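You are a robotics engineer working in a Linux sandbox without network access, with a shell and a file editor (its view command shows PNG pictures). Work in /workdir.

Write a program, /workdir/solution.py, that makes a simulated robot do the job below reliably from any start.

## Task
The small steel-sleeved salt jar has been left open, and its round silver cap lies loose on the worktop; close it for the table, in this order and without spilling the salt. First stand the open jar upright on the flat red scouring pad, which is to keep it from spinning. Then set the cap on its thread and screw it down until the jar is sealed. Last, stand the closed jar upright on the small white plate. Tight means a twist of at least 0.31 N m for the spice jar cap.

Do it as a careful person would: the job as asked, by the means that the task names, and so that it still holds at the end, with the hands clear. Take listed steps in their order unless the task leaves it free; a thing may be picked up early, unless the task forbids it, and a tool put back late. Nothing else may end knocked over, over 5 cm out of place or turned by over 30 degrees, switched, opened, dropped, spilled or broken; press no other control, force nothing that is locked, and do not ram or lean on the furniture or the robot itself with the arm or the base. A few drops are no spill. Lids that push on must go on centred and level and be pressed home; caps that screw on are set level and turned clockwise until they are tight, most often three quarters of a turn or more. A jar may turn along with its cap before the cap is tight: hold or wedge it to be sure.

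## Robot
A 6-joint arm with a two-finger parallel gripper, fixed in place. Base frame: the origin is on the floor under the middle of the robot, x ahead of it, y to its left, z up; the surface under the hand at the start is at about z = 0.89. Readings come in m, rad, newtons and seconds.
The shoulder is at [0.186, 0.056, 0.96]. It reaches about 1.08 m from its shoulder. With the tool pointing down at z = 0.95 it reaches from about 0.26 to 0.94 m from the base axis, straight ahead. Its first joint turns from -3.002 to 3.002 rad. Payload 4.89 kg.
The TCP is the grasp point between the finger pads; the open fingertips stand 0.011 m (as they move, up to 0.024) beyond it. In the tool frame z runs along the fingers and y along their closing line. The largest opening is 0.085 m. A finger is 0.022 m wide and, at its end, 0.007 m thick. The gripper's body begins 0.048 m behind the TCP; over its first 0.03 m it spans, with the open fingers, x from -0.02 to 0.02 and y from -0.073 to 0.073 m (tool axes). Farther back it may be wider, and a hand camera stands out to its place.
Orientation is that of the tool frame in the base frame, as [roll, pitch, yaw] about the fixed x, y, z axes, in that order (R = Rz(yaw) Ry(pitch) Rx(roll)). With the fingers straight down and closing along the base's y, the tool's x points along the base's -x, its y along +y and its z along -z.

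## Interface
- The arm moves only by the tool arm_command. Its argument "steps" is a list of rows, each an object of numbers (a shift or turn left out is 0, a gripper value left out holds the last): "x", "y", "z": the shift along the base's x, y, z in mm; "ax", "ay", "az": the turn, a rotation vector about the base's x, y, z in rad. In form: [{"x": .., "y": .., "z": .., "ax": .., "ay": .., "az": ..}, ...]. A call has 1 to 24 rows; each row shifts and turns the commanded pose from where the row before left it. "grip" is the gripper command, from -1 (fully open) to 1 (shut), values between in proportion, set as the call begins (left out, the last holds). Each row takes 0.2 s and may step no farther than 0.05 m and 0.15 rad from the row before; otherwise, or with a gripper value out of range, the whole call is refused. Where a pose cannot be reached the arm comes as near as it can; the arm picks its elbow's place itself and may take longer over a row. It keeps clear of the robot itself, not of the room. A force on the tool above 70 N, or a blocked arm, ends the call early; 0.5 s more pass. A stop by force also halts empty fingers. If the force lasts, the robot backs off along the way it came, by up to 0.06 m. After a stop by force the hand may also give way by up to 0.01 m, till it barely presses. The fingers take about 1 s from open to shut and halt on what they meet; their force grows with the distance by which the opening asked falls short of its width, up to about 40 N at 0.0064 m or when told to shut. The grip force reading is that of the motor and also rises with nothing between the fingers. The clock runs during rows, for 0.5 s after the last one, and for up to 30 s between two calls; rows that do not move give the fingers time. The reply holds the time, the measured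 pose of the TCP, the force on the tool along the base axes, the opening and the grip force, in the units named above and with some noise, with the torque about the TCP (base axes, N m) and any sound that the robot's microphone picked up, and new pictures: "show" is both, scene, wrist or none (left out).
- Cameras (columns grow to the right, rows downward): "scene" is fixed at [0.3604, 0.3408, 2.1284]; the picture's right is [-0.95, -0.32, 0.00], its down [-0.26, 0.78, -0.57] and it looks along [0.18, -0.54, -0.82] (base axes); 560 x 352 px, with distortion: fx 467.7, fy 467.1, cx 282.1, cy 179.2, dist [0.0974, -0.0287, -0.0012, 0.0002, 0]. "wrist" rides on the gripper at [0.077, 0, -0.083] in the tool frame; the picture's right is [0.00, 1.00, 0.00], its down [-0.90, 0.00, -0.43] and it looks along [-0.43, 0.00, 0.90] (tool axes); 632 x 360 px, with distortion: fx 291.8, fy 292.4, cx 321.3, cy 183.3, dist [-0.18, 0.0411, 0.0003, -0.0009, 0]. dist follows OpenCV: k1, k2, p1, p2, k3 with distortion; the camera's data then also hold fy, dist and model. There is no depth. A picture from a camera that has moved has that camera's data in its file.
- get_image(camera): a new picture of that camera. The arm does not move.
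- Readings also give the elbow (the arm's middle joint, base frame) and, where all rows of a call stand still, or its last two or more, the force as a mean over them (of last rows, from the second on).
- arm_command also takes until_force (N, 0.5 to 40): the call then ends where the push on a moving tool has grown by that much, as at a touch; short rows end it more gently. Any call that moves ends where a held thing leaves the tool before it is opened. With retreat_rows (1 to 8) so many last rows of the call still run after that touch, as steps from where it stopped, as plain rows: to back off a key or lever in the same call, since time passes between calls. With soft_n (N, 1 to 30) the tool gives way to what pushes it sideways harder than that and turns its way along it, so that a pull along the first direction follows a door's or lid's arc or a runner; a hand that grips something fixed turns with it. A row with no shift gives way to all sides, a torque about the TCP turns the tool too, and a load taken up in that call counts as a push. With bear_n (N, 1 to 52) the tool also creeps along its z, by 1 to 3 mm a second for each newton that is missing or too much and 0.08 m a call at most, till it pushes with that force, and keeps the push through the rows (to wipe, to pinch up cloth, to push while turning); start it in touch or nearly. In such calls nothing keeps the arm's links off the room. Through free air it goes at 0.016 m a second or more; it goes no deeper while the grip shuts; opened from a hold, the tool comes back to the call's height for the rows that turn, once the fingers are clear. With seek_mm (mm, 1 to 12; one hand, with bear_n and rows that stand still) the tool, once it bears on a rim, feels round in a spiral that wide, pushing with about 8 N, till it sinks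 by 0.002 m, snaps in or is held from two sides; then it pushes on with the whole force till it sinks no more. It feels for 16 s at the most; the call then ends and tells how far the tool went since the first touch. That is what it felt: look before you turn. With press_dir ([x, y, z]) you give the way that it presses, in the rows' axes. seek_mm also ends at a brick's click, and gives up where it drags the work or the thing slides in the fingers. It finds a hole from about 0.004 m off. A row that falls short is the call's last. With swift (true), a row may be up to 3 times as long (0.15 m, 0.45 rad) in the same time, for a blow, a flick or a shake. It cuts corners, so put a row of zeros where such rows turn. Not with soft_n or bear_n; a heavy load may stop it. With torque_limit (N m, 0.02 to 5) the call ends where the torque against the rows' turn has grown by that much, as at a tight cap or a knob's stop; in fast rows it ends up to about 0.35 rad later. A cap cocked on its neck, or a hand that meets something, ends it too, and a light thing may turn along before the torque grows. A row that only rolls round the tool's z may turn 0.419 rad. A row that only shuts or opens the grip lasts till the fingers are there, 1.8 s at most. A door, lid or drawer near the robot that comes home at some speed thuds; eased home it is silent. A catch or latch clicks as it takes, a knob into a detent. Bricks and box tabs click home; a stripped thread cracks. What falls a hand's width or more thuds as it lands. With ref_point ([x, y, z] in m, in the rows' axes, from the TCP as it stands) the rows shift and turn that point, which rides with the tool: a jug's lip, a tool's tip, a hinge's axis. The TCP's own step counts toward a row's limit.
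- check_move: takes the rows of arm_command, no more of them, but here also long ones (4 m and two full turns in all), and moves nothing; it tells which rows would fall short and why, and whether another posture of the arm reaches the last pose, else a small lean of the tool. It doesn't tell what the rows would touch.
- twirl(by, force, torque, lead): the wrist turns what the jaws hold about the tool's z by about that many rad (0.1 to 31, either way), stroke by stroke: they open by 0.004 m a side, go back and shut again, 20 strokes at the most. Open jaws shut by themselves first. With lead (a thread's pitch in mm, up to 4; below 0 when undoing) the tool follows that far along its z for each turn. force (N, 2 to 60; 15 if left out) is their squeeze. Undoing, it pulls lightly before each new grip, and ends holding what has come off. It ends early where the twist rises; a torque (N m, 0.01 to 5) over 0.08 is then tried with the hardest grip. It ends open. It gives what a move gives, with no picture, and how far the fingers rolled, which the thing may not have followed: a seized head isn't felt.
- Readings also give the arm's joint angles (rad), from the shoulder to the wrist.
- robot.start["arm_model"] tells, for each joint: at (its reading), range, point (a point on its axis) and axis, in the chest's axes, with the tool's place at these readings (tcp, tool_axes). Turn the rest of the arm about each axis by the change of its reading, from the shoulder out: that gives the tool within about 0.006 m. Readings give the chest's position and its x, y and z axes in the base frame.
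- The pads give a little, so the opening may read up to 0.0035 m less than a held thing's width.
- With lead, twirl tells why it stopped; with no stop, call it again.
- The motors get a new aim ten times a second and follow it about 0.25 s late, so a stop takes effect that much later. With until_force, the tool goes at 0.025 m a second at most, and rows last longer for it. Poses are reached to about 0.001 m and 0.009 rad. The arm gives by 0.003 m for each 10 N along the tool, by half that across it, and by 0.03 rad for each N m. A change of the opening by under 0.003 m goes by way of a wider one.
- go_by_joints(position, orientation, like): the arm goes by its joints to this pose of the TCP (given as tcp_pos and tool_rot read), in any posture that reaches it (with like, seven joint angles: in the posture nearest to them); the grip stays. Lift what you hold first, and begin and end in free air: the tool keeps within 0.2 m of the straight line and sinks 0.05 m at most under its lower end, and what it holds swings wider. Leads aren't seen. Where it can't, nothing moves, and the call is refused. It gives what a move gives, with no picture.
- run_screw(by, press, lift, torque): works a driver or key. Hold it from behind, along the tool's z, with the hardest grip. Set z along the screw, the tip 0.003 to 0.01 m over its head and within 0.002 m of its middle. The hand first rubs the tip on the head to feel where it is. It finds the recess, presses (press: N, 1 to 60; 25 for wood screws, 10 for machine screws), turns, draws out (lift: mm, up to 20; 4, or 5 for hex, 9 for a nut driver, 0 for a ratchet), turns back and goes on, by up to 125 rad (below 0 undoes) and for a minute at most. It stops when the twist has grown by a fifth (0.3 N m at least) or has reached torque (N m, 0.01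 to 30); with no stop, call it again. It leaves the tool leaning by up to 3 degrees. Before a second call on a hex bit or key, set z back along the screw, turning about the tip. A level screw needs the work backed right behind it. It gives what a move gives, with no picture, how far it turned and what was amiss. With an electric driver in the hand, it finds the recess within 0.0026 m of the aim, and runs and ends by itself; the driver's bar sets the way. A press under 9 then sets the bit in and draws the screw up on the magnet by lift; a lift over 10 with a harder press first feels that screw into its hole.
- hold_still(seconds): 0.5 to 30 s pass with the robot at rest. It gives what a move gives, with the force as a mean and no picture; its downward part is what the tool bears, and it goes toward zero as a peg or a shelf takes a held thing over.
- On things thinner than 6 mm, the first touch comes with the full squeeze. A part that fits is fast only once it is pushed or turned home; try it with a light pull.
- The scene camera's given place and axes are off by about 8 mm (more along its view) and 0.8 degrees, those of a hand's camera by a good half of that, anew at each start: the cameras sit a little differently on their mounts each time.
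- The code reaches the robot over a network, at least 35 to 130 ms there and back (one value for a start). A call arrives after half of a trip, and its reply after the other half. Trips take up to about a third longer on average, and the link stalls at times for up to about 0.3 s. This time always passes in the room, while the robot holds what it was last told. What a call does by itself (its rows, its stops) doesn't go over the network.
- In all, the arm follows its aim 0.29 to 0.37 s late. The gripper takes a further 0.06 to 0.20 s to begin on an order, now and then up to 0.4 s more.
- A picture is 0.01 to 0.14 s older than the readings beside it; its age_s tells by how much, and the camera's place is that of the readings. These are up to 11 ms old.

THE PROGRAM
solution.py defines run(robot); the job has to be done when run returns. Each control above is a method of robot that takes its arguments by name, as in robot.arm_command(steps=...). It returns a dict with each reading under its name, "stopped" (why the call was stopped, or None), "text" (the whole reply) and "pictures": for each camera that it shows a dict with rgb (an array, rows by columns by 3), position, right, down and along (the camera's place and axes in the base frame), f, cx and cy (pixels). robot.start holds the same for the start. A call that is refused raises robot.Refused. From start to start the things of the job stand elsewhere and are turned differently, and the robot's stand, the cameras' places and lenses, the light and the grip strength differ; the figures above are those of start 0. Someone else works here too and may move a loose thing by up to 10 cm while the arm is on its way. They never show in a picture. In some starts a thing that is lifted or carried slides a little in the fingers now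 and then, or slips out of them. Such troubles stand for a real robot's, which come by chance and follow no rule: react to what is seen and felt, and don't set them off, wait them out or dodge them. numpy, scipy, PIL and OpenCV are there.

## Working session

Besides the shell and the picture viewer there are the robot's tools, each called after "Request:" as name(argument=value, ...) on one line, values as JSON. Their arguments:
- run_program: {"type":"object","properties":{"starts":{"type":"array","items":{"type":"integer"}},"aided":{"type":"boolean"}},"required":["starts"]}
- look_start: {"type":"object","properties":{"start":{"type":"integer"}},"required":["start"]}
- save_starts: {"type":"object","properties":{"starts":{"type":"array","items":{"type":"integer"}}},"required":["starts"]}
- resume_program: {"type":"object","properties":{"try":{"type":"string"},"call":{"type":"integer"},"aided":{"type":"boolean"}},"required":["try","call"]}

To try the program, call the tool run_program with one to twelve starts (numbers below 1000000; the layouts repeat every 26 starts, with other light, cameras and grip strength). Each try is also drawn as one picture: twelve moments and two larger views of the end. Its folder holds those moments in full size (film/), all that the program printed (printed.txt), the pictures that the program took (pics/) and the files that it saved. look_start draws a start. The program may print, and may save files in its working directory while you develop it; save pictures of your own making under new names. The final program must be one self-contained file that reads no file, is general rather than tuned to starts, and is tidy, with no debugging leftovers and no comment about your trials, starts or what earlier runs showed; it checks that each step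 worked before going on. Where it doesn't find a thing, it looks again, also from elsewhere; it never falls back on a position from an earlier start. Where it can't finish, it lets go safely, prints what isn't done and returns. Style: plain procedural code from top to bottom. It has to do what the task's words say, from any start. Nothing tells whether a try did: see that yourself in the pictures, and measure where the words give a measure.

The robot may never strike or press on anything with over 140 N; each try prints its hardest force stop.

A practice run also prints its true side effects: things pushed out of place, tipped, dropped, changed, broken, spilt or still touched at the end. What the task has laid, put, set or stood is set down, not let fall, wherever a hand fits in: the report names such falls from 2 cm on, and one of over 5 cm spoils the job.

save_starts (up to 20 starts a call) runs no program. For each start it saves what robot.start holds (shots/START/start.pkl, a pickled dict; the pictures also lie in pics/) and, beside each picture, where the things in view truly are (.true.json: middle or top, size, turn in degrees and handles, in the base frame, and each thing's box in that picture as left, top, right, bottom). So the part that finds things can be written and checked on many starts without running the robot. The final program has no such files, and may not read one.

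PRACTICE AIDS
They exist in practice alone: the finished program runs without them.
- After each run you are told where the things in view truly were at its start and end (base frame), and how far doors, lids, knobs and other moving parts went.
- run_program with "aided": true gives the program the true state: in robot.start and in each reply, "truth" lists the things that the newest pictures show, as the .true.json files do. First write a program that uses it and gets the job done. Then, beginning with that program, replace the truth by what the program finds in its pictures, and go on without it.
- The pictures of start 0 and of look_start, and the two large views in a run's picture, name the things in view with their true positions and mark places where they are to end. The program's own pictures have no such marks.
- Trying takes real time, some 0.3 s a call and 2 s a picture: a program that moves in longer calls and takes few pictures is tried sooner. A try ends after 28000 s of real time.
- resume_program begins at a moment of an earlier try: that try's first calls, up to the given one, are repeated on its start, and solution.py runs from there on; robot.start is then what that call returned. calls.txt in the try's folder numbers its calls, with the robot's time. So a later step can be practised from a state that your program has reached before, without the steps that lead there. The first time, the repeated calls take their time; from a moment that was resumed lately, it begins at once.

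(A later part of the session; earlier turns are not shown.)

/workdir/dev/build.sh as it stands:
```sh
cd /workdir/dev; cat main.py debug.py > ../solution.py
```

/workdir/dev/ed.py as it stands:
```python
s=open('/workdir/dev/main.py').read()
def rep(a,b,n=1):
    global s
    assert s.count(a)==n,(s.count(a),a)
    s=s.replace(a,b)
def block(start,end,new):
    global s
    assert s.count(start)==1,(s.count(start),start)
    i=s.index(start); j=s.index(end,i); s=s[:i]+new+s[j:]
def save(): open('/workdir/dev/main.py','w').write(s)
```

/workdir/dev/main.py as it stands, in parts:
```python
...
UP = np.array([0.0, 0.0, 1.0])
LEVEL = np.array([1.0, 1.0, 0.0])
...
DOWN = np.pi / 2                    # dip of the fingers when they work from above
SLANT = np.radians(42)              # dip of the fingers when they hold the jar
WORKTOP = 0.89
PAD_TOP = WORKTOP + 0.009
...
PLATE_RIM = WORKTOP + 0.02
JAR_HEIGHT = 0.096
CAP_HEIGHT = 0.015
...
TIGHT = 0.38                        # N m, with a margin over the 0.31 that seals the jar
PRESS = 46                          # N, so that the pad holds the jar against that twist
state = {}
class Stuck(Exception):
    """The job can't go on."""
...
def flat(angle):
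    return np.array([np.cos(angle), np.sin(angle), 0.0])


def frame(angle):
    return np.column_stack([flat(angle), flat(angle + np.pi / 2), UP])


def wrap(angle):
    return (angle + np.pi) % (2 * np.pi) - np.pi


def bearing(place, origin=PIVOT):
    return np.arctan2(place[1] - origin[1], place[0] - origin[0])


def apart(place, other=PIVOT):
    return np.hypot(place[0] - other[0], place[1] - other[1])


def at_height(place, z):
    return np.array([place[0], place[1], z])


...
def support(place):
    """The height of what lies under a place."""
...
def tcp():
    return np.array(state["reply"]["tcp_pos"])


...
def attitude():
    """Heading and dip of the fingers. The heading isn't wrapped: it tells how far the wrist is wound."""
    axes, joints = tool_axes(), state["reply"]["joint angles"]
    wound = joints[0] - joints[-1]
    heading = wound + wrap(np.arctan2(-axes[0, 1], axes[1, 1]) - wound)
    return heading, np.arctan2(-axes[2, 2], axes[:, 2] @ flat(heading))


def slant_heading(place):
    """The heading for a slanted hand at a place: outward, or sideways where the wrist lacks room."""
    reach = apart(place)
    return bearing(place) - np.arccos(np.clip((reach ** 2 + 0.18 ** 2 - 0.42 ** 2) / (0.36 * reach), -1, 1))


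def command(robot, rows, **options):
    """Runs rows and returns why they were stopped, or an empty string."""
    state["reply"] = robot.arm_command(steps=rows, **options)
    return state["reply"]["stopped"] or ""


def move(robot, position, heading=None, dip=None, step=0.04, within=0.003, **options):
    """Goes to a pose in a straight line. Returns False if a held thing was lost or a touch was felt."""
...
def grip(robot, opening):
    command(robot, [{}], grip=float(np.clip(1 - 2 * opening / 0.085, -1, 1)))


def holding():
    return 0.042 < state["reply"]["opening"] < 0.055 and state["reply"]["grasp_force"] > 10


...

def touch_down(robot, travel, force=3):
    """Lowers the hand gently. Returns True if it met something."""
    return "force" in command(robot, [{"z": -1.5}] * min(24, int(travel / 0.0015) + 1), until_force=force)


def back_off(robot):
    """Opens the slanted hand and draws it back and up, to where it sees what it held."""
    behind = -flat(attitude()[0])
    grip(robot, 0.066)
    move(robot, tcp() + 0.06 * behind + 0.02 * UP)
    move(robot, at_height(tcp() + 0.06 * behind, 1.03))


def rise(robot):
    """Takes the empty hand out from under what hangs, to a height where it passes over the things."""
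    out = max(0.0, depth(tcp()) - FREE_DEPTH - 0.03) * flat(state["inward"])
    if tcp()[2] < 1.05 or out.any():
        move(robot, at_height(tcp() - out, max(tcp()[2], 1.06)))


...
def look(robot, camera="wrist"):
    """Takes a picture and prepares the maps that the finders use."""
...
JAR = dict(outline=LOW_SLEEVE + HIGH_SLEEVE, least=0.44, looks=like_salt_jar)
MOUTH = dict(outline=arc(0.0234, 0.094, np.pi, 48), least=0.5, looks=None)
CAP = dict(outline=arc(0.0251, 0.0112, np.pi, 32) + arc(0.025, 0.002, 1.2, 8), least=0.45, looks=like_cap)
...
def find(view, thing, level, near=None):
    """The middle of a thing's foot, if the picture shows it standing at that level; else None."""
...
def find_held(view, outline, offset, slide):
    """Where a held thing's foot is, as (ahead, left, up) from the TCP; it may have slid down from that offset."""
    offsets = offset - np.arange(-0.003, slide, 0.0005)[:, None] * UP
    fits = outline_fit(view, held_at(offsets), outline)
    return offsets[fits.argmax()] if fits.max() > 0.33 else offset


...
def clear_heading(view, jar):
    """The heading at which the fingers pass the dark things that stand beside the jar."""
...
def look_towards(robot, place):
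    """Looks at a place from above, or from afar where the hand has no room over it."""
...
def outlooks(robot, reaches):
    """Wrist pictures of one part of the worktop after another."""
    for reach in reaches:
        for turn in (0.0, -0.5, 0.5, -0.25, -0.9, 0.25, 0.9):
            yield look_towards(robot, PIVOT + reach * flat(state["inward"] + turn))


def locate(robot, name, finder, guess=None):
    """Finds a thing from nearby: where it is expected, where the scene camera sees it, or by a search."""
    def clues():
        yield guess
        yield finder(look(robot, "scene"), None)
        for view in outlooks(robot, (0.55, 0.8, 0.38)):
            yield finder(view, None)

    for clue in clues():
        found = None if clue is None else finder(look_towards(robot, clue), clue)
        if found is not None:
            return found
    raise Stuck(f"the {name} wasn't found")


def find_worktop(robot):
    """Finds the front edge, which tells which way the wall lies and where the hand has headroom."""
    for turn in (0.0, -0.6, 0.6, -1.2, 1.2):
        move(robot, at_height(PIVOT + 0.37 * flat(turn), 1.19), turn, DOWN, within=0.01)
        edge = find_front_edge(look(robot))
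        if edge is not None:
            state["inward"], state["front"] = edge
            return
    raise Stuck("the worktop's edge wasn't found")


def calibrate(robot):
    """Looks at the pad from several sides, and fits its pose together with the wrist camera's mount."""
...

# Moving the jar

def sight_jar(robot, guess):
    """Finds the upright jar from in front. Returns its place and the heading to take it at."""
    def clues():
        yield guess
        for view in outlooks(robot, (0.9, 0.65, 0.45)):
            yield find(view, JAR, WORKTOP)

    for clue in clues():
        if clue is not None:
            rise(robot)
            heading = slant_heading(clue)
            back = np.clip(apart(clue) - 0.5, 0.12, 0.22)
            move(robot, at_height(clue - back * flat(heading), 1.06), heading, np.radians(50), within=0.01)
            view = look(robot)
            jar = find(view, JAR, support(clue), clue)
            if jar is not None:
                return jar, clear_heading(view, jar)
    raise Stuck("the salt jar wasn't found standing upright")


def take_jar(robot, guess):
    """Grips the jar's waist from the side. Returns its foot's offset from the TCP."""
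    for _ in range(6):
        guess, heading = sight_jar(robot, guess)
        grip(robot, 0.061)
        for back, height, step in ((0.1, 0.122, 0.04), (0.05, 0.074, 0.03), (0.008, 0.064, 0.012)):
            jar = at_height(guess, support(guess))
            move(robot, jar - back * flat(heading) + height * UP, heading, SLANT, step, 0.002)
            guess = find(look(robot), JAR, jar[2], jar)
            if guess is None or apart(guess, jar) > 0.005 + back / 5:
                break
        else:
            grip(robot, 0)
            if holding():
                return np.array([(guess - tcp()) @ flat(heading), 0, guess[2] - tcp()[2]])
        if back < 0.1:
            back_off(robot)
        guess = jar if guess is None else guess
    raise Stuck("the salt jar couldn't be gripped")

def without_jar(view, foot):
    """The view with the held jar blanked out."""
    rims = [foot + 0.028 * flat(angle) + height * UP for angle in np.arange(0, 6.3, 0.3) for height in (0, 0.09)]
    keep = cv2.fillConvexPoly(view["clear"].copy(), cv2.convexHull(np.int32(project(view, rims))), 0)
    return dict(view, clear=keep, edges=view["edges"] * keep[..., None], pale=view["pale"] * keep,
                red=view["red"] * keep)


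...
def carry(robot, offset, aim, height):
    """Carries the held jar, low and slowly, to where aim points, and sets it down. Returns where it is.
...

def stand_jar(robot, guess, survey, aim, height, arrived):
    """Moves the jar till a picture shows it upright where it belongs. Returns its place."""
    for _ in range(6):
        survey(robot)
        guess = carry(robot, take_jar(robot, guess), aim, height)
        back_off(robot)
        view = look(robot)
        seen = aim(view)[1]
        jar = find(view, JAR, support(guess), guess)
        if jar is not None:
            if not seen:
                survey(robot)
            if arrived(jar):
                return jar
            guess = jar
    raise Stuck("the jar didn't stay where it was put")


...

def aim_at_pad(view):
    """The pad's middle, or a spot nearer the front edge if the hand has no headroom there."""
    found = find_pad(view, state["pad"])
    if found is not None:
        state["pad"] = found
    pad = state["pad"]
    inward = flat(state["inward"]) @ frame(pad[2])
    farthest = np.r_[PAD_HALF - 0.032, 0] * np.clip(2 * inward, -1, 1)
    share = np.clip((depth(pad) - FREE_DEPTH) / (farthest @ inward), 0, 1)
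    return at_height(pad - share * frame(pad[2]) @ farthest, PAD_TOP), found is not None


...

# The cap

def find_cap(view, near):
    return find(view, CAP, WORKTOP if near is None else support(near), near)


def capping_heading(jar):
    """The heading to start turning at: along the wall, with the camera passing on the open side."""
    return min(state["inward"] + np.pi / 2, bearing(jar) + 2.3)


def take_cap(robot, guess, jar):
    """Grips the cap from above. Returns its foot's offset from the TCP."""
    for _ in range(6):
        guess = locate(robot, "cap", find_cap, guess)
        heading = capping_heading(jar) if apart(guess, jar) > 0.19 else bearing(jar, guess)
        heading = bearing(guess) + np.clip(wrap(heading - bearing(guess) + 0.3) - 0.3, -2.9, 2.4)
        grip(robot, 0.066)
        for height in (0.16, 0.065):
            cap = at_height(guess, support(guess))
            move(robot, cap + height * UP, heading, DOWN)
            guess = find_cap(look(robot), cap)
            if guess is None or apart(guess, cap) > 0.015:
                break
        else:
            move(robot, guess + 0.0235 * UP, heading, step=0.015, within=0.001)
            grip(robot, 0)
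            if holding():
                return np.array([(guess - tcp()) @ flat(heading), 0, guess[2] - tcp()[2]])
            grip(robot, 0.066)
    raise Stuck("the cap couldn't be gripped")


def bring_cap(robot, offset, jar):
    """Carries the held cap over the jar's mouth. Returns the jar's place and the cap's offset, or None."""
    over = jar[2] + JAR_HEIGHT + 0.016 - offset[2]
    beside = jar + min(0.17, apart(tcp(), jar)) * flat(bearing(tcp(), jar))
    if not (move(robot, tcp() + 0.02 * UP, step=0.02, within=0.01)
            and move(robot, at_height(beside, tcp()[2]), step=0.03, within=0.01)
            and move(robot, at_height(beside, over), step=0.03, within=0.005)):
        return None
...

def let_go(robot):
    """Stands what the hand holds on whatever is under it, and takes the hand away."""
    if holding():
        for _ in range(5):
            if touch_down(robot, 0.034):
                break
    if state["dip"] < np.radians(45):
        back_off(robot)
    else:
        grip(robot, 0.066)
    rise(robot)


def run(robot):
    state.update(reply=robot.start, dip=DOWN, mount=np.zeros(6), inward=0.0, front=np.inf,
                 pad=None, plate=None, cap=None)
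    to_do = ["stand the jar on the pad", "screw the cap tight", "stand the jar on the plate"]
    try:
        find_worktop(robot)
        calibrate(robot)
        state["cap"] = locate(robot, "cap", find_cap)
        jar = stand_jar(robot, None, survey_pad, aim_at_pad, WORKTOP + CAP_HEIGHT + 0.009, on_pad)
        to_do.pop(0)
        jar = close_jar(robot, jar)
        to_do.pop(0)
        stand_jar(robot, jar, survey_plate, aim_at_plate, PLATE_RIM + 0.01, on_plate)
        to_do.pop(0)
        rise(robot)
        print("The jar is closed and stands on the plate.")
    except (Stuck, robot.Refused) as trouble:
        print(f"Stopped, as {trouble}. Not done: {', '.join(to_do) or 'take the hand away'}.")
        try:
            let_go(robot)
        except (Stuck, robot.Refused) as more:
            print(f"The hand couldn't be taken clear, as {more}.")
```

```bash
cd /workdir/dev && cp main.py main_v2.py && python - <<'EOF'
from ed import *
block('def locate(','def find_worktop(','''def locate(robot, name, finder, *guesses):
    """Finds a thing from nearby: where it is expected, where the scene camera sees it, or by a search."""
    def clues():
        yield from guesses
        yield finder(look(robot, "scene"), None)
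        for view in outlooks(robot, (0.55, 0.8, 0.38)):
            yield finder(view, None)

    for clue in clues():
        found = None if clue is None else finder(look_towards(robot, clue), clue)
        if found is not None:
            return found
    raise Stuck(f"the {name} wasn't found")


''')
block('# Moving the jar','def without_jar(','''# Moving the jar

def sight_jar(robot):
    """Finds the upright jar from in front. Returns the heading to take it at."""
    def clues():
        yield state["jar"]
        for view in outlooks(robot, (0.9, 0.65, 0.45)):
            yield find(view, JAR, WORKTOP)

    for clue in clues():
        if clue is not None:
            rise(robot)
            heading = slant_heading(clue)
            back = np.clip(apart(clue) - 0.5, 0.12, 0.22)
            move(robot, at_height(clue - back * flat(heading), 1.06), heading, np.radians(50), within=0.01)
            view = look(robot)
            jar = find(view, JAR, support(clue), clue)
            if jar is not None:
                state["jar"] = jar
                return clear_heading(view, jar)
    raise Stuck("the salt jar wasn't found standing upright")


def take_jar(robot, heading):
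    """Grips the jar's waist from the side. Returns its foot's offset from the TCP, or None."""
    grip(robot, 0.061)
    for back, height, step in ((0.1, 0.122, 0.04), (0.05, 0.074, 0.03), (0.008, 0.064, 0.012)):
        jar = at_height(state["jar"], support(state["jar"]))
        move(robot, jar - back * flat(heading) + height * UP, heading, SLANT, step, 0.002)
        found = find(look(robot), JAR, jar[2], jar)
        if found is None:
            return None
        state["jar"] = found
        if apart(found, jar) > 0.005 + back / 5:
            return None
    grip(robot, 0)
    return offset_of(found) if holding() else None


''')
rep('''def touch_down(''','''def offset_of(place):
    """The reverse of held_at, for a thing that the fingers have centred."""
    return (place - tcp()) @ frame(attitude()[0]) * [1, 0, 1]


def touch_down(''')
block('def stand_jar(','def aim_at_pad','''def stand_jar(robot, survey, aim, height, arrived):
    """Moves the jar till pictures show it upright where it belongs."""
    for _ in range(9):
        survey(robot)
        heading = sight_jar(robot)
        if arrived(state["jar"]):
            return
        offset = take_jar(robot, heading)
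        if offset is not None:
            state["jar"] = carry(robot, offset, aim, height)
        back_off(robot)
    raise Stuck("the jar couldn't be put in its place")


def survey_pad(robot):
    state["pad"] = locate(robot, "red pad", find_pad, state["pad"])


''')
block('# The cap\n','def let_go(','''# The cap

def cap_level(place):
    """The height of what a cap would lie on at a place: the jar's mouth, the pad or the worktop."""
    jar = state["jar"]
    return jar[2] + JAR_HEIGHT + 0.001 if jar is not None and apart(place, jar) < 0.025 else support(place)


def find_cap(view, near):
    return find(view, CAP, WORKTOP if near is None else cap_level(near), near)


def capping_heading():
    """The heading to start turning at: along the wall, with the camera passing on the open side."""
    return min(state["inward"] + np.pi / 2, bearing(state["jar"]) + 2.3)


def take_cap(robot):
    """Grips the cap from above. Returns its foot's offset from the TCP, or None."""
    jar = state["jar"]
    cap = state["cap"] = locate(robot, "cap", find_cap, state["cap"], jar)
    heading = bearing(jar, cap) if 0.025 < apart(cap, jar) < 0.19 else capping_heading()
    heading = bearing(cap) + np.clip(wrap(heading - bearing(cap) + 0.3) - 0.3, -2.9, 2.4)
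    grip(robot, 0.066)
    for height in (0.16, 0.065):
        cap = at_height(cap, cap_level(cap))
        move(robot, cap + height * UP, heading, DOWN)
        found = find_cap(look(robot), cap)
        if found is None or apart(found, cap) > 0.015:
            return None
        cap = found
    move(robot, cap + 0.0235 * UP, heading, step=0.015, within=0.001, until_force=5)
    grip(robot, 0)
    return offset_of(cap) if holding() else None


def bring_cap(robot, offset):
    """Carries the held cap over the jar's mouth. Returns its offset then, or None.

    The cap is put back if the jar doesn't stand where it stood.
    """
    jar, home, home_heading, heading = state["jar"], tcp(), attitude()[0], capping_heading()
    over = jar[2] + JAR_HEIGHT + 0.016 - offset[2]
    beside = jar + min(0.17, apart(home, jar)) * flat(bearing(home, jar))
    for stop in (home + 0.02 * UP, at_height(beside, home[2] + 0.02), at_height(beside, over)):
        if not move(robot, stop, step=0.025, within=0.006):
            return None
    for away, higher in ((0.052, 0), (0.06, 0.03)):
        if not move(robot, at_height(jar + away * flat(heading), over + higher), heading):
            return None
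        view = look(robot)
        mouth = find(view, MOUTH, PAD_TOP, jar)
        if mouth is not None and apart(mouth, jar) < 0.012:
            state["jar"], offset = mouth, find_held(view, CAP["outline"], offset, 0.012)
            above = mouth + (JAR_HEIGHT + 0.011) * UP - frame(heading) @ offset
            arrived = (move(robot, at_height(above, tcp()[2]), heading, step=0.02)
                       and move(robot, above, heading, step=0.01, within=0.0012))
            return offset if arrived and holding() else None
    if move(robot, at_height(home, tcp()[2]), home_heading) and move(robot, home + 0.012 * UP, step=0.02):
        touch_down(robot, 0.02)
    return None


def start_thread(robot):
    """Fetches the cap, sets it on the jar and gives it half a turn. Returns True if it got that far."""
    offset = take_cap(robot)
    if offset is not None:
        offset = bring_cap(robot, offset)
    seated = offset is not None and touch_down(robot, 0.02) and holding()
    if seated:
        middle = (frame(attitude()[0]) @ offset * LEVEL).tolist()
        command(robot, [{}] + [{"az": -0.135}] * 23, bear_n=8, torque_limit=0.3, ref_point=middle)
    elif holding():
        lay_down(robot)
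    state["cap"] = tcp()
    grip(robot, 0.066)
    return seated


def press_and_turn(robot, turn, rows, torque):
    """Bears on the cap with the fingertips and turns it. Returns True if the twist rose to that torque."""
    start = tcp()[2]
    command(robot, [{}] * 5, bear_n=PRESS)
    if tcp()[2] < start - 0.005:
        return False
    stop = command(robot, [{"az": -turn}] * rows, bear_n=PRESS, torque_limit=torque)
    return "torque" in stop and tcp()[2] > start - 0.005


def tighten(robot):
    """Screws the cap down with the fingertips on its top, which presses the jar into the pad.

    Returns True once it is tight. A cap that resists from the first moment has missed its thread.
    """
    heading, turned = capping_heading() - 0.3, 0.0
    for _ in range(5):
        jar = state["jar"]
        move(robot, at_height(tcp(), jar[2] + 0.155), dip=DOWN, step=0.02)
        move(robot, jar + 0.155 * UP, heading)
        cap = find(look(robot), dict(CAP, looks=None), cap_level(jar), jar)
        if cap is None or apart(cap, jar) > 0.02:
            return False
        grip(robot, 0.03)
        move(robot, cap + (CAP_HEIGHT + 0.03) * UP, heading, step=0.01, within=0.001)
        resists = touch_down(robot, 0.018, 4) and press_and_turn(robot, 0.1, 24, TIGHT)
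        turned += heading - attitude()[0]
        tight = resists and turned > 0.5 and press_and_turn(robot, 0.03, 8, TIGHT - 0.02)
        if tcp()[2] < cap[2] + CAP_HEIGHT + 0.012:
            grip(robot, 0.066)
        if command(robot, [{"z": 12}] * 3):
            command(robot, [{"z": 12}] * 3)
        grip(robot, 0.066)
        if resists and turned <= 0.5:
            return False
        state["jar"] = at_height(tcp(), jar[2])
        if tight:
            return True
    raise Stuck("the cap didn't get tight")


# The job

''')
block('def let_go(','    except (Stuck, robot.Refused) as trouble','''def let_go(robot):
    """Stands what the hand holds on whatever is under it, and takes the hand away."""
    if holding():
        lay_down(robot)
    if state["dip"] < np.radians(45):
        back_off(robot)
    else:
        grip(robot, 0.066)
    rise(robot)


def run(robot):
    state.update(reply=robot.start, dip=DOWN, mount=np.zeros(6), inward=0.0, front=np.inf,
                 pad=None, plate=None, cap=None, jar=None)
    steps = ["stand the jar on the pad", "screw the cap tight", "stand the jar on the plate", "take the hand away"]
    done = 0
    try:
        find_worktop(robot)
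        calibrate(robot)
        state["cap"] = locate(robot, "cap", find_cap)
        for _ in range(7):
            done = 0
            stand_jar(robot, survey_pad, aim_at_pad, WORKTOP + CAP_HEIGHT + 0.009, on_pad)
            done = 1
            if start_thread(robot) and tighten(robot):
                break
        else:
            raise Stuck("the cap couldn't be set on its thread")
        done, state["cap"] = 2, None
        stand_jar(robot, survey_plate, aim_at_plate, PLATE_RIM + 0.01, on_plate)
        done = 3
        rise(robot)
        print("The jar is closed and stands on the plate.")
''')
rep("""{', '.join(to_do) or 'take the hand away'}""","""{', '.join(steps[done:])}""")
rep('''def back_off(''','''def lay_down(robot):
    """Lowers the hand till what it holds rests on something."""
    for _ in range(5):
        if touch_down(robot, 0.034) or not holding():
            break


def back_off(''')
rep('''    """Opens the slanted hand and draws it back and up, to where it sees what it held."""
    behind = -flat(attitude()[0])
    grip(robot, 0.066)
    move(robot, tcp() + 0.06 * behind + 0.02 * UP)
    move(robot, at_height(tcp() + 0.06 * behind, 1.03))
''','''    """Opens the slanted hand and draws it back and up."""
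    behind = -flat(attitude()[0])
    grip(robot, 0.066)
    move(robot, tcp() + 0.045 * behind + 0.025 * UP, step=0.03, within=0.01)
    move(robot, at_height(tcp() + 0.03 * behind, 1.06), within=0.01)
''')
save()
EOF
sh build.sh; cd ..; python -c "import solution"; python -m pyflakes dev/main.py 2>&1 | head
```

```text
python3.13: No module named pyflakes
```

Request:
run_program(starts=[9,14,15,16,17,18,19,20,21,22,23,24], aided=true)

```text
start 9: the program ran to its end; ended at 231 s after 138 calls; force stops 0; side effects: none; picture: runs/020_start9/film.png
truly, at the start (base frame, m): rock salt jar middle [1.019, -0.105, 0.938], turned 143.0 degrees; scouring pad middle [0.423, -0.173, 0.895], turned 47.0 degrees; side plate middle [0.69, -0.538, 0.9], turned -139.0 degrees; wooden spatula middle [0.845, -0.295, 1.285], turned -38.0 degrees; spice jar cap middle [0.59, -0.13, 0.897], turned -90.0 degrees; wide turner middle [0.846, -0.244, 1.32], turned -38.0 degrees; palm scrubber middle [0.836, -0.332, 1.36], turned -150.0 degrees; narrow turner middle [0.844, -0.199, 1.327], turned -38.0 degrees; serving spoon middle [0.846, -0.151, 1.323], turned -38.0 degrees; palm scrubber middle [0.854, -0.363, 1.352], turned -150.0 degrees; cotton glove middle [0.835, -0.434, 1.342], its own corners [[0.781, -0.384, 1.339], [0.797, -0.415, 1.267], [0.872, -0.476, 1.265], [0.861, -0.447, 1.436]], 22% lying open; ladle middle [0.843, -0.114, 1.326], turned -38.0 degrees; cotton glove middle [0.867, -0.43, 1.342], its own corners [[0.83, -0.388, 1.265], [0.841, -0.417, 1.436], [0.921, -0.48, 1.339], [0.905, -0.449, 1.267]], 23% lying open; rubber glove middle [0.84, -0.55, 1.285], its own corners [[0.772, -0.511, 1.217], [0.775, -0.53, 1.226], [0.899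, -0.584, 1.149], [0.875, -0.558, 1.449]], 15% lying open
truly, at the end (base frame, m): rock salt jar middle [0.689, -0.54, 0.944], turned 130.0 degrees; scouring pad middle [0.423, -0.176, 0.895], turned 46.0 degrees; side plate middle [0.69, -0.538, 0.9], turned -139.0 degrees; spice jar cap middle [0.689, -0.54, 1.0], turned -29.0 degrees; wooden spatula middle [0.845, -0.295, 1.285], turned -38.0 degrees; rubber glove middle [0.84, -0.55, 1.285], its own corners [[0.772, -0.511, 1.217], [0.775, -0.53, 1.226], [0.899, -0.584, 1.149], [0.875, -0.558, 1.449]], 15% lying open; cotton glove middle [0.835, -0.434, 1.342], its own corners [[0.781, -0.384, 1.339], [0.797, -0.415, 1.267], [0.872, -0.476, 1.265], [0.861, -0.447, 1.436]], 22% lying open; palm scrubber middle [0.836, -0.332, 1.36], turned -150.0 degrees; wide turner middle [0.846, -0.244, 1.32], turned -38.0 degrees; rubber glove middle [0.862, -0.537, 1.285], its own corners [[0.796, -0.494, 1.217], [0.827, -0.529, 1.448], [0.926, -0.562, 1.149], [0.905, -0.544, 1.234]], 16% lying open; palm scrubber middle [0.854, -0.363, 1.352], turned -150.0 degrees; cotton glove middle [0.867, -0.43, 1.342], its own corners [[0.83, -0.388, 1.265], [0.841, -0.417, 1.436], [0.921, -0.48, 1.339], [0.905, -0.449, 1.267]], 23% lying open; narrow turner middle [0.844, -0.199, 1.327], turned -38.0 degrees
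truly, parts that move: pepper mill head turns from 0 (shut) to 360 (open) degrees: 0 at the start, 0 to 0 on the way, 0 at the end; sesame mill head turns from 0 (shut) to 360 (open) degrees: -0 at the start, -0 to -0 on the way, -0 at the end; small tongs arm turns from 0 (shut) to 3 (open) degrees: -0 at the start, -0 to -0 on the way, -0 at the end
The jar is closed and stands on the plate.

start 14: the program ran to its end; ended at 185 s after 128 calls; force stops 0; side effects: none; picture: runs/020_start14/film.png
truly, at the start (base frame, m): rock salt jar middle [0.894, -0.072, 0.938], turned -24.0 degrees; scouring pad middle [0.674, -0.284, 0.895], turned 19.0 degrees; side plate middle [0.727, -0.572, 0.9], turned -172.0 degrees; spice jar cap middle [0.54, -0.13, 0.897], turned -90.0 degrees
truly, at the end (base frame, m): rock salt jar middle [0.728, -0.571, 0.944], turned -45.0 degrees; scouring pad middle [0.674, -0.286, 0.895], turned 18.0 degrees; side plate middle [0.727, -0.572, 0.9], turned -172.0 degrees; spice jar cap middle [0.728, -0.571, 1.0], turned 6.0 degrees; rubber glove middle [0.79, -0.55, 1.285], its own corners [[0.722, -0.511, 1.217], [0.725, -0.53, 1.226], [0.849, -0.584, 1.149], [0.825, -0.558, 1.449]], 15% lying open; wooden spatula middle [0.795, -0.295, 1.285], turned -38.0 degrees; rubber glove middle [0.812, -0.537, 1.285], its own corners [[0.746, -0.494, 1.217], [0.777, -0.529, 1.448], [0.876, -0.562, 1.149], [0.855, -0.544, 1.234]], 16% lying open; cotton glove middle [0.785, -0.434, 1.342], its own corners [[0.731, -0.384, 1.339], [0.747, -0.415, 1.267], [0.822, -0.476, 1.265], [0.811, -0.447, 1.436]], 22% lying open; palm scrubber middle [0.804, -0.363, 1.352], turned -150.0 degrees; palm scrubber middle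 [0.786, -0.332, 1.36], turned -150.0 degrees; wide turner middle [0.796, -0.244, 1.32], turned -38.0 degrees; cotton glove middle [0.817, -0.43, 1.342], its own corners [[0.78, -0.388, 1.265], [0.791, -0.417, 1.436], [0.871, -0.48, 1.339], [0.855, -0.449, 1.267]], 23% lying open; slotted wooden block middle [0.93, -0.475, 0.985], turned -90.0 degrees; sesame mill head middle [0.94, -0.307, 1.053], turned to -0.0 degrees (shut 0.0, open 360.0); narrow turner middle [0.794, -0.199, 1.327], turned -38.0 degrees; sesame mill middle [0.94, -0.307, 0.959], turned -90.0 degrees
truly, parts that move: pepper mill head turns from 0 (shut) to 360 (open) degrees: 0 at the start, 0 to 0 on the way, 0 at the end; sesame mill head turns from 0 (shut) to 360 (open) degrees: -0 at the start, -0 to -0 on the way, -0 at the end; small tongs arm turns from 0 (shut) to 3 (open) degrees: -0 at the start, -0 to -0 on the way, -0 at the end; long tongs arm turns from 0 (shut) to 4 (open) degrees: -0 at the start, -0 to -0 on the way, -0 at the end
The jar is closed and stands on the plate.

start 15: the program ran to its end; ended at 225 s after 147 calls; force stops 0; side effects: none; picture: runs/020_start15/film.png
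truly, at the start (base frame, m): rock salt jar middle [0.956, -0.061, 0.938], turned -68.0 degrees; scouring pad middle [0.752, -0.184, 0.895], turned -52.0 degrees; side plate middle [0.528, -0.589, 0.9], turned 34.0 degrees; spice jar cap middle [0.59, -0.13, 0.897], turned -90.0 degrees
truly, at the end (base frame, m): rock salt jar middle [0.53, -0.588, 0.944], turned -115.0 degrees; scouring pad middle [0.753, -0.185, 0.895], turned -52.0 degrees; side plate middle [0.528, -0.589, 0.9], turned 34.0 degrees; spice jar cap middle [0.53, -0.588, 1.0], turned 70.0 degrees
truly, parts that move: pepper mill head turns from 0 (shut) to 360 (open) degrees: 0 at the start, 0 to 0 on the way, 0 at the end; sesame mill head turns from 0 (shut) to 360 (open) degrees: -0 at the start, -0 to -0 on the way, -0 at the end
The jar is closed and stands on the plate.

start 16: the program ran to its end; ended at 134 s after 99 calls; force stops 0; side effects: none; picture: runs/020_start16/film.png
truly, at the start (base frame, m): rock salt jar middle [0.894, -0.157, 0.938], turned 19.0 degrees; scouring pad middle [0.752, -0.236, 0.895], turned -54.0 degrees; side plate middle [0.389, -0.616, 0.9], turned -178.0 degrees; mug middle [0.63, 0.02, 0.937], turned 110.0 degrees; cereal bowl middle [0.64, 0.22, 0.921], turned -90.0 degrees; spice jar cap middle [0.54, -0.18, 0.897], turned -90.0 degrees; tumbler middle [0.75, 0.13, 0.936], turned -90.0 degrees; ladle middle [0.793, -0.164, 1.326], turned -38.0 degrees; serving spoon middle [0.796, -0.201, 1.323], turned -38.0 degrees; kitchen scale tare button middle [0.604, 0.355, 0.909], slid to -0.0 (shut 0.0, open 0.002); sesame pinch pot middle [0.81, 0.01, 0.913], turned -90.0 degrees; narrow turner middle [0.794, -0.249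, 1.327], turned -38.0 degrees
truly, at the end (base frame, m): rock salt jar middle [0.714, -0.211, 0.947], turned 17.0 degrees; scouring pad middle [0.752, -0.237, 0.894], turned -54.0 degrees; side plate middle [0.389, -0.616, 0.9], turned -178.0 degrees; cereal bowl middle [0.64, 0.22, 0.921], turned -90.0 degrees
truly, parts that move: kitchen scale tare button slides from 0 (shut) to 2 (open) mm: -0 at the start, -0 to -0 on the way, -0 at the end; pepper mill head turns from 0 (shut) to 360 (open) degrees: 0 at the start, 0 to 0 on the way, 0 at the end; sesame mill head turns from 0 (shut) to 360 (open) degrees: -0 at the start, -0 to -0 on the way, -0 at the end; cutlery drawer slides from 0 (shut) to 420 (open) mm: 0 at the start, 0 to 0 on the way, 0 at the end; kettle switch turns from 0 (shut) to 14 (open) degrees: 0 at the start, 0 to 0 on the way, 0 at the end; strip light switch turns from -5 (shut) to 5 (open) degrees: 5 at the start, 5 to 5 on the way, 5 at the end; downlight switch turns from -5 (shut) to 5 (open) degrees: 5 at the start, 5 to 5 on the way, 5 at the end; room light switch turns from -5 (shut) to 5 (open) degrees: 5 at the start, 5 to 5 on the way, 5 at the end
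Stopped, as the red pad wasn't found. Not done: stand the jar on the pad, screw the cap tight, stand the jar on the plate, take the hand away.

start 17: the program ran to its end; ended at 199 s after 134 calls; force stops 0; side effects: none; picture: runs/020_start17/film.png
truly, at the start (base frame, m): rock salt jar middle [0.904, -0.149, 0.938], turned 67.0 degrees; scouring pad middle [0.684, -0.314, 0.895], turned 132.0 degrees; side plate middle [0.614, -0.63, 0.9], turned -49.0 degrees; ladle middle [0.793, -0.164, 1.326], turned -38.0 degrees; mug middle [0.63, 0.02, 0.937], turned 110.0 degrees; serving spoon middle [0.796, -0.201, 1.323], turned -38.0 degrees; narrow turner middle [0.794, -0.249, 1.327], turned -38.0 degrees; spice jar cap middle [0.54, -0.18, 0.897], turned -90.0 degrees; wide turner middle [0.796, -0.294, 1.32], turned -38.0 degrees; cereal bowl middle [0.64, 0.22, 0.921], turned -90.0 degrees
truly, at the end (base frame, m): rock salt jar middle [0.616, -0.627, 0.944], turned 24.0 degrees; scouring pad middle [0.685, -0.315, 0.895], turned 131.0 degrees; side plate middle [0.614, -0.63, 0.9], turned -49.0 degrees; spice jar cap middle [0.616, -0.627, 1.0], turned -22.0 degrees; wooden spatula middle [0.795, -0.345, 1.285], turned -38.0 degrees; rubber glove middle [0.79, -0.599, 1.285], its own corners [[0.722, -0.561, 1.217], [0.725, -0.58, 1.226], [0.849, -0.634, 1.149], [0.825, -0.607, 1.449]], 15% lying open; cotton glove middle [0.785, -0.484, 1.342], its own corners [[0.731, -0.434, 1.339], [0.747, -0.465, 1.267], [0.822, -0.526, 1.265], [0.811, -0.497, 1.436]], 22% lying open; rubber glove middle [0.812, -0.586, 1.285], its own corners [[0.746, -0.544, 1.217], [0.777, -0.579, 1.448], [0.876, -0.611, 1.149], [0.855, -0.593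, 1.234]], 16% lying open; palm scrubber middle [0.786, -0.382, 1.36], turned -150.0 degrees; wide turner middle [0.796, -0.294, 1.32], turned -38.0 degrees; palm scrubber middle [0.804, -0.413, 1.352], turned -150.0 degrees; cotton glove middle [0.817, -0.48, 1.342], its own corners [[0.78, -0.438, 1.265], [0.791, -0.467, 1.436], [0.871, -0.53, 1.339], [0.855, -0.499, 1.267]], 23% lying open
truly, parts that move: pepper mill head turns from 0 (shut) to 360 (open) degrees: 0 at the start, 0 to 0 on the way, 0 at the end; sesame mill head turns from 0 (shut) to 360 (open) degrees: -0 at the start, -0 to -0 on the way, -0 at the end; cutlery drawer slides from 0 (shut) to 420 (open) mm: 0 at the start, 0 to 0 on the way, 0 at the end; small tongs arm turns from 0 (shut) to 3 (open) degrees: -0 at the start, -0 to -0 on the way, -0 at the end
The jar is closed and stands on the plate.

start 18: the program ran to its end; ended at 253 s after 148 calls; force stops 0; side effects: none; picture: runs/020_start18/film.png
truly, at the start (base frame, m): rock salt jar middle [0.915, -0.141, 0.938], turned -178.0 degrees; scouring pad middle [0.463, -0.358, 0.895], turned -138.0 degrees; side plate middle [0.587, -0.576, 0.9], turned 170.0 degrees
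truly, at the end (base frame, m): rock salt jar middle [0.587, -0.575, 0.944], turned 136.0 degrees; scouring pad middle [0.464, -0.359, 0.895], turned -138.0 degrees; side plate middle [0.587, -0.576, 0.9], turned 170.0 degrees; spice jar cap middle [0.587, -0.575, 1.0], turned -115.0 degrees
truly, parts that move: kitchen scale tare button slides from 0 (shut) to 2 (open) mm: -0 at the start, -0 to -0 on the way, -0 at the end; pepper mill head turns from 0 (shut) to 360 (open) degrees: 0 at the start, 0 to 0 on the way, 0 at the end; sesame mill head turns from 0 (shut) to 360 (open) degrees: -0 at the start, -0 to -0 on the way, -0 at the end; small tongs arm turns from 0 (shut) to 3 (open) degrees: -0 at the start, -0 to -0 on the way, -0 at the end
The jar is closed and stands on the plate.

start 19: the program ran to its end; ended at 211 s after 134 calls; force stops 0; side effects: none; picture: runs/020_start19/film.png
truly, at the start (base frame, m): rock salt jar middle [0.884, -0.155, 0.938], turned 161.0 degrees; scouring pad middle [0.394, -0.301, 0.895], turned 108.0 degrees; side plate middle [0.53, -0.649, 0.9], turned 79.0 degrees
truly, at the end (base frame, m): rock salt jar middle [0.53, -0.65, 0.944], turned 104.0 degrees; scouring pad middle [0.395, -0.303, 0.895], turned 107.0 degrees; side plate middle [0.53, -0.649, 0.9], turned 79.0 degrees; spice jar cap middle [0.53, -0.65, 1.0], turned 57.0 degrees
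truly, parts that move: pepper mill head turns from 0 (shut) to 360 (open) degrees: 0 at the start, 0 to 0 on the way, 0 at the end; sesame mill head turns from 0 (shut) to 360 (open) degrees: -0 at the start, -0 to -0 on the way, -0 at the end; small tongs arm turns from 0 (shut) to 3 (open) degrees: -0 at the start, -0 to -0 on the way, -0 at the end
The jar is closed and stands on the plate.

start 20: the program ran to its end; ended at 217 s after 135 calls; force stops 0; side effects: none; picture: runs/020_start20/film.png
truly, at the start (base frame, m): rock salt jar middle [1.004, -0.028, 0.938], turned -101.0 degrees; scouring pad middle [0.423, -0.248, 0.895], turned 19.0 degrees; side plate middle [0.704, -0.515, 0.9], turned -10.0 degrees; mug middle [0.68, 0.12, 0.937], turned 110.0 degrees; spice jar cap middle [0.59, -0.08, 0.897], turned -90.0 degrees; ladle middle [0.843, -0.064, 1.326], turned -38.0 degrees; cereal bowl middle [0.69, 0.32, 0.921], turned -90.0 degrees
truly, at the end (base frame, m): rock salt jar middle [0.701, -0.513, 0.944], turned -153.0 degrees; scouring pad middle [0.424, -0.249, 0.895], turned 19.0 degrees; side plate middle [0.704, -0.515, 0.9], turned -10.0 degrees; spice jar cap middle [0.701, -0.513, 1.0], turned 69.0 degrees; rubber glove middle [0.84, -0.5, 1.285], its own corners [[0.772, -0.461, 1.217], [0.775, -0.48, 1.226], [0.899, -0.534, 1.149], [0.875, -0.508, 1.449]], 15% lying open; wooden spatula middle [0.845, -0.245, 1.285], turned -38.0 degrees; rubber glove middle [0.862, -0.487, 1.285], its own corners [[0.796, -0.444, 1.217], [0.827, -0.479, 1.448], [0.926, -0.512, 1.149], [0.905, -0.494, 1.234]], 16% lying open; cotton glove middle [0.835, -0.384, 1.342], its own corners [[0.781, -0.334, 1.339],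 [0.797, -0.365, 1.267], [0.872, -0.426, 1.265], [0.861, -0.397, 1.436]], 22% lying open; palm scrubber middle [0.836, -0.282, 1.36], turned -150.0 degrees; palm scrubber middle [0.854, -0.313, 1.352], turned -150.0 degrees; wide turner middle [0.846, -0.194, 1.32], turned -38.0 degrees; cotton glove middle [0.867, -0.38, 1.342], its own corners [[0.83, -0.338, 1.265], [0.841, -0.367, 1.436], [0.921, -0.43, 1.339], [0.905, -0.399, 1.267]], 23% lying open
truly, parts that move: pepper mill head turns from 0 (shut) to 360 (open) degrees: 0 at the start, 0 to 0 on the way, 0 at the end; sesame mill head turns from 0 (shut) to 360 (open) degrees: -0 at the start, -0 to -0 on the way, -0 at the end; strip light switch turns from -5 (shut) to 5 (open) degrees: 5 at the start, 5 to 5 on the way, 5 at the end; cutlery drawer slides from 0 (shut) to 420 (open) mm: 0 at the start, 0 to 0 on the way, 0 at the end; small tongs arm turns from 0 (shut) to 3 (open) degrees: -0 at the start, -0 to -0 on the way, -0 at the end
The jar is closed and stands on the plate.

start 21: the program ran to its end; ended at 192 s after 127 calls; force stops 0; side effects: none; picture: runs/020_start21/film.png
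truly, at the start (base frame, m): rock salt jar middle [0.947, -0.023, 0.938], turned 148.0 degrees; scouring pad middle [0.749, -0.055, 0.895], turned 81.0 degrees; side plate middle [0.687, -0.526, 0.9], turned 47.0 degrees; palm scrubber middle [0.836, -0.282, 1.36], turned -150.0 degrees; wooden spatula middle [0.845, -0.245, 1.285], turned -38.0 degrees; cotton glove middle [0.835, -0.384, 1.342], its own corners [[0.781, -0.334, 1.339], [0.797, -0.365, 1.267], [0.872, -0.426, 1.265], [0.861, -0.397, 1.436]], 22% lying open; spice jar cap middle [0.59, -0.08, 0.897], turned -90.0 degrees; wide turner middle [0.846, -0.194, 1.32], turned -38.0 degrees; palm scrubber middle [0.854, -0.313, 1.352], turned -150.0 degrees
truly, at the end (base frame, m): rock salt jar middle [0.687, -0.528, 0.944], turned 90.0 degrees; scouring pad middle [0.751, -0.058, 0.895], turned 81.0 degrees; side plate middle [0.687, -0.526, 0.9], turned 47.0 degrees; spice jar cap middle [0.687, -0.528, 1.0], turned 34.0 degrees; rubber glove middle [0.84, -0.499, 1.285], its own corners [[0.772, -0.461, 1.217], [0.775, -0.48, 1.226], [0.899, -0.534, 1.149], [0.875, -0.507, 1.449]], 15% lying open; wooden spatula middle [0.845, -0.245, 1.285], turned -38.0 degrees; rubber glove middle [0.862, -0.486, 1.285], its own corners [[0.796, -0.444, 1.217], [0.827, -0.479, 1.448], [0.926, -0.511, 1.149], [0.905, -0.493, 1.234]], 16% lying open; cotton glove middle [0.835, -0.384, 1.342], its own corners [[0.781, -0.334, 1.339], [0.797, -0.365, 1.267], [0.872, -0.426, 1.265], [0.861, -0.397, 1.436]], 22% lying open; palm scrubber middle [0.836, -0.282, 1.36], turned -150.0 degrees; palm scrubber middle [0.854, -0.313, 1.352], turned -150.0 degrees; wide turner middle [0.846, -0.194, 1.32], turned -38.0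 degrees; cotton glove middle [0.867, -0.38, 1.342], its own corners [[0.83, -0.338, 1.265], [0.841, -0.367, 1.436], [0.921, -0.43, 1.339], [0.905, -0.399, 1.267]], 23% lying open
truly, parts that move: pepper mill head turns from 0 (shut) to 360 (open) degrees: 0 at the start, 0 to 0 on the way, 0 at the end; sesame mill head turns from 0 (shut) to 360 (open) degrees: -0 at the start, -0 to -0 on the way, -0 at the end; cutlery drawer slides from 0 (shut) to 420 (open) mm: 0 at the start, 0 to 0 on the way, 0 at the end; small tongs arm turns from 0 (shut) to 3 (open) degrees: -0 at the start, -0 to -0 on the way, -0 at the end
The jar is closed and stands on the plate.

start 22: the program ran to its end; ended at 203 s after 130 calls; force stops 0; side effects: none; picture: runs/020_start22/film.png
truly, at the start (base frame, m): rock salt jar middle [0.966, -0.097, 0.938], turned 95.0 degrees; scouring pad middle [0.538, -0.333, 0.895], turned 11.0 degrees; side plate middle [0.462, -0.516, 0.9], turned 83.0 degrees; mug middle [0.68, 0.07, 0.937], turned 110.0 degrees; cereal bowl middle [0.69, 0.27, 0.921], turned -90.0 degrees; spice jar cap middle [0.59, -0.13, 0.897], turned -90.0 degrees; tumbler middle [0.8, 0.18, 0.936], turned -90.0 degrees; ladle middle [0.843, -0.114, 1.326], turned -38.0 degrees; serving spoon middle [0.846, -0.151, 1.323], turned -38.0 degrees; kitchen scale tare button middle [0.654, 0.405, 0.909], slid to -0.0 (shut 0.0, open 0.002); sesame pinch pot middle [0.86, 0.06, 0.913], turned -90.0 degrees; narrow turner middle [0.844, -0.199, 1.327], turned -38.0 degrees
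truly, at the end (base frame, m): rock salt jar middle [0.46, -0.514, 0.944], turned 56.0 degrees; scouring pad middle [0.537, -0.334, 0.895], turned 11.0 degrees; side plate middle [0.462, -0.516, 0.9], turned 83.0 degrees; spice jar cap middle [0.46, -0.514, 1.0], turned 14.0 degrees
truly, parts that move: kitchen scale tare button slides from 0 (shut) to 2 (open) mm: -0 at the start, -0 to -0 on the way, -0 at the end; cutlery drawer slides from 0 (shut) to 420 (open) mm: 0 at the start, 0 to 0 on the way, 0 at the end; pepper mill head turns from 0 (shut) to 360 (open) degrees: 0 at the start, 0 to 0 on the way, 0 at the end; sesame mill head turns from 0 (shut) to 360 (open) degrees: -0 at the start, -0 to -0 on the way, -0 at the end
The jar is closed and stands on the plate.

start 23: the program ran to its end; ended at 198 s after 124 calls; force stops 0; side effects: none; picture: runs/020_start23/film.png
truly, at the start (base frame, m): rock salt jar middle [0.869, -0.097, 0.938], turned -123.0 degrees; scouring pad middle [0.442, -0.304, 0.895], turned 14.0 degrees; side plate middle [0.382, -0.561, 0.9], turned -21.0 degrees; spice jar cap middle [0.54, -0.13, 0.897], turned -90.0 degrees
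truly, at the end (base frame, m): rock salt jar middle [0.382, -0.559, 0.944], turned 160.0 degrees; scouring pad middle [0.443, -0.306, 0.895], turned 13.0 degrees; side plate middle [0.382, -0.561, 0.9], turned -21.0 degrees; spice jar cap middle [0.382, -0.559, 1.0], turned 10.0 degrees
truly, parts that move: pepper mill head turns from 0 (shut) to 360 (open) degrees: 0 at the start, 0 to 0 on the way, 0 at the end; sesame mill head turns from 0 (shut) to 360 (open) degrees: -0 at the start, -0 to -0 on the way, -0 at the end
The jar is closed and stands on the plate.

start 24: the program ran to its end; ended at 231 s after 140 calls; force stops 0; side effects: none; picture: runs/020_start24/film.png
truly, at the start (base frame, m): rock salt jar middle [0.876, -0.108, 0.938], turned 155.0 degrees; scouring pad middle [0.382, -0.406, 0.895], turned 55.0 degrees; side plate middle [0.609, -0.536, 0.9], turned 158.0 degrees; ladle middle [0.793, -0.164, 1.326], turned -38.0 degrees; serving spoon middle [0.796, -0.201, 1.323], turned -38.0 degrees; narrow turner middle [0.794, -0.249, 1.327], turned -38.0 degrees; spice jar cap middle [0.54, -0.18, 0.897], turned -90.0 degrees; mug middle [0.63, 0.02, 0.937], turned 110.0 degrees; wide turner middle [0.796, -0.294, 1.32], turned -38.0 degrees; wooden spatula middle [0.795, -0.345, 1.285], turned -38.0 degrees; palm scrubber middle [0.786, -0.382, 1.36], turned -150.0 degrees
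truly, at the end (base frame, m): rock salt jar middle [0.607, -0.536, 0.944], turned 119.0 degrees; scouring pad middle [0.383, -0.409, 0.895], turned 55.0 degrees; side plate middle [0.609, -0.536, 0.9], turned 158.0 degrees; spice jar cap middle [0.607, -0.536, 1.0], turned 63.0 degrees; wooden spatula middle [0.795, -0.345, 1.285], turned -38.0 degrees; wide turner middle [0.796, -0.294, 1.32], turned -38.0 degrees; palm scrubber middle [0.786, -0.382, 1.36], turned -150.0 degrees; narrow turner middle [0.794, -0.249, 1.327], turned -38.0 degrees; palm scrubber middle [0.804, -0.413, 1.352], turned -150.0 degrees; cotton glove middle [0.785, -0.484, 1.342], its own corners [[0.731, -0.434, 1.339], [0.747, -0.465, 1.267], [0.822, -0.526, 1.265], [0.811, -0.497, 1.436]], 22% lying open
truly, parts that move: strip light switch turns from -5 (shut) to 5 (open) degrees: 5 at the start, 5 to 5 on the way, 5 at the end; kitchen scale tare button slides from 0 (shut) to 2 (open) mm: -0 at the start, -0 to -0 on the way, -0 at the end; pepper mill head turns from 0 (shut) to 360 (open) degrees: 0 at the start, 0 to 0 on the way, 0 at the end; sesame mill head turns from 0 (shut) to 360 (open) degrees: -0 at the start, -0 to -0 on the way, -0 at the end; small tongs arm turns from 0 (shut) to 3 (open) degrees: -0 at the start, -0 to -0 on the way, -0 at the end
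The jar is closed and stands on the plate.
```

```bash
cd /workdir && python dev/sum.py 020 | cut -c1-420
```

```text
020_start9 t=231.1 pics=51 ang=259.0 Gj Gc TQ18 TQ3 Gj
020_start14 t=184.6 pics=44 ang=256.0 Gj Gc TQ16 TQ3 Gj
020_start15 t=225.3 pics=51 ang=260.0 Gj Gc [92.2 bring_cap.m stopped in row 6: the held thing left the tool; the commande] Gc TQ17 TQ3 Gj
020_start16 t=134.2 pics=47 ang=None Gj
    >> Stopped, as the red pad wasn't found. Not done: stand the jar on the pad, screw the cap tight, stand the jar on the plate, take the hand away.
020_start17 t=198.8 pics=47 ang=261.0 Gj Gc TQ17 TQ3 Gj
020_start18 t=252.7 pics=49 ang=261.0 Gj Gc [118.4 bring_cap.m stopped in row 4: the held thing left the tool; the commande] Gc TQ17 TQ3 Gj
020_start19 t=211.4 pics=46 ang=250.0 Gj Gc TQ17 TQ3 Gj
020_start20 t=217.4 pics=47 ang=261.0 Gj Gc TQ17 TQ3 Gj
020_start21 t=191.9 pics=43 ang=259.0 Gj Gc TQ17 TQ3 Gj
020_start22 t=202.7 pics=43 ang=261.0 Gj Gc TQ18 TQ3 Gj
020_start23 t=197.7 pics=43 ang=260.0 Gj Gc TQ17 TQ3 Gj
020_start24 t=230.8 pics=47 ang=258.0 Gj Gc [158.2 press_and_turn stopped in row 9: the held thing left the tool; the commande] TQ10 TQ3 Gj
```

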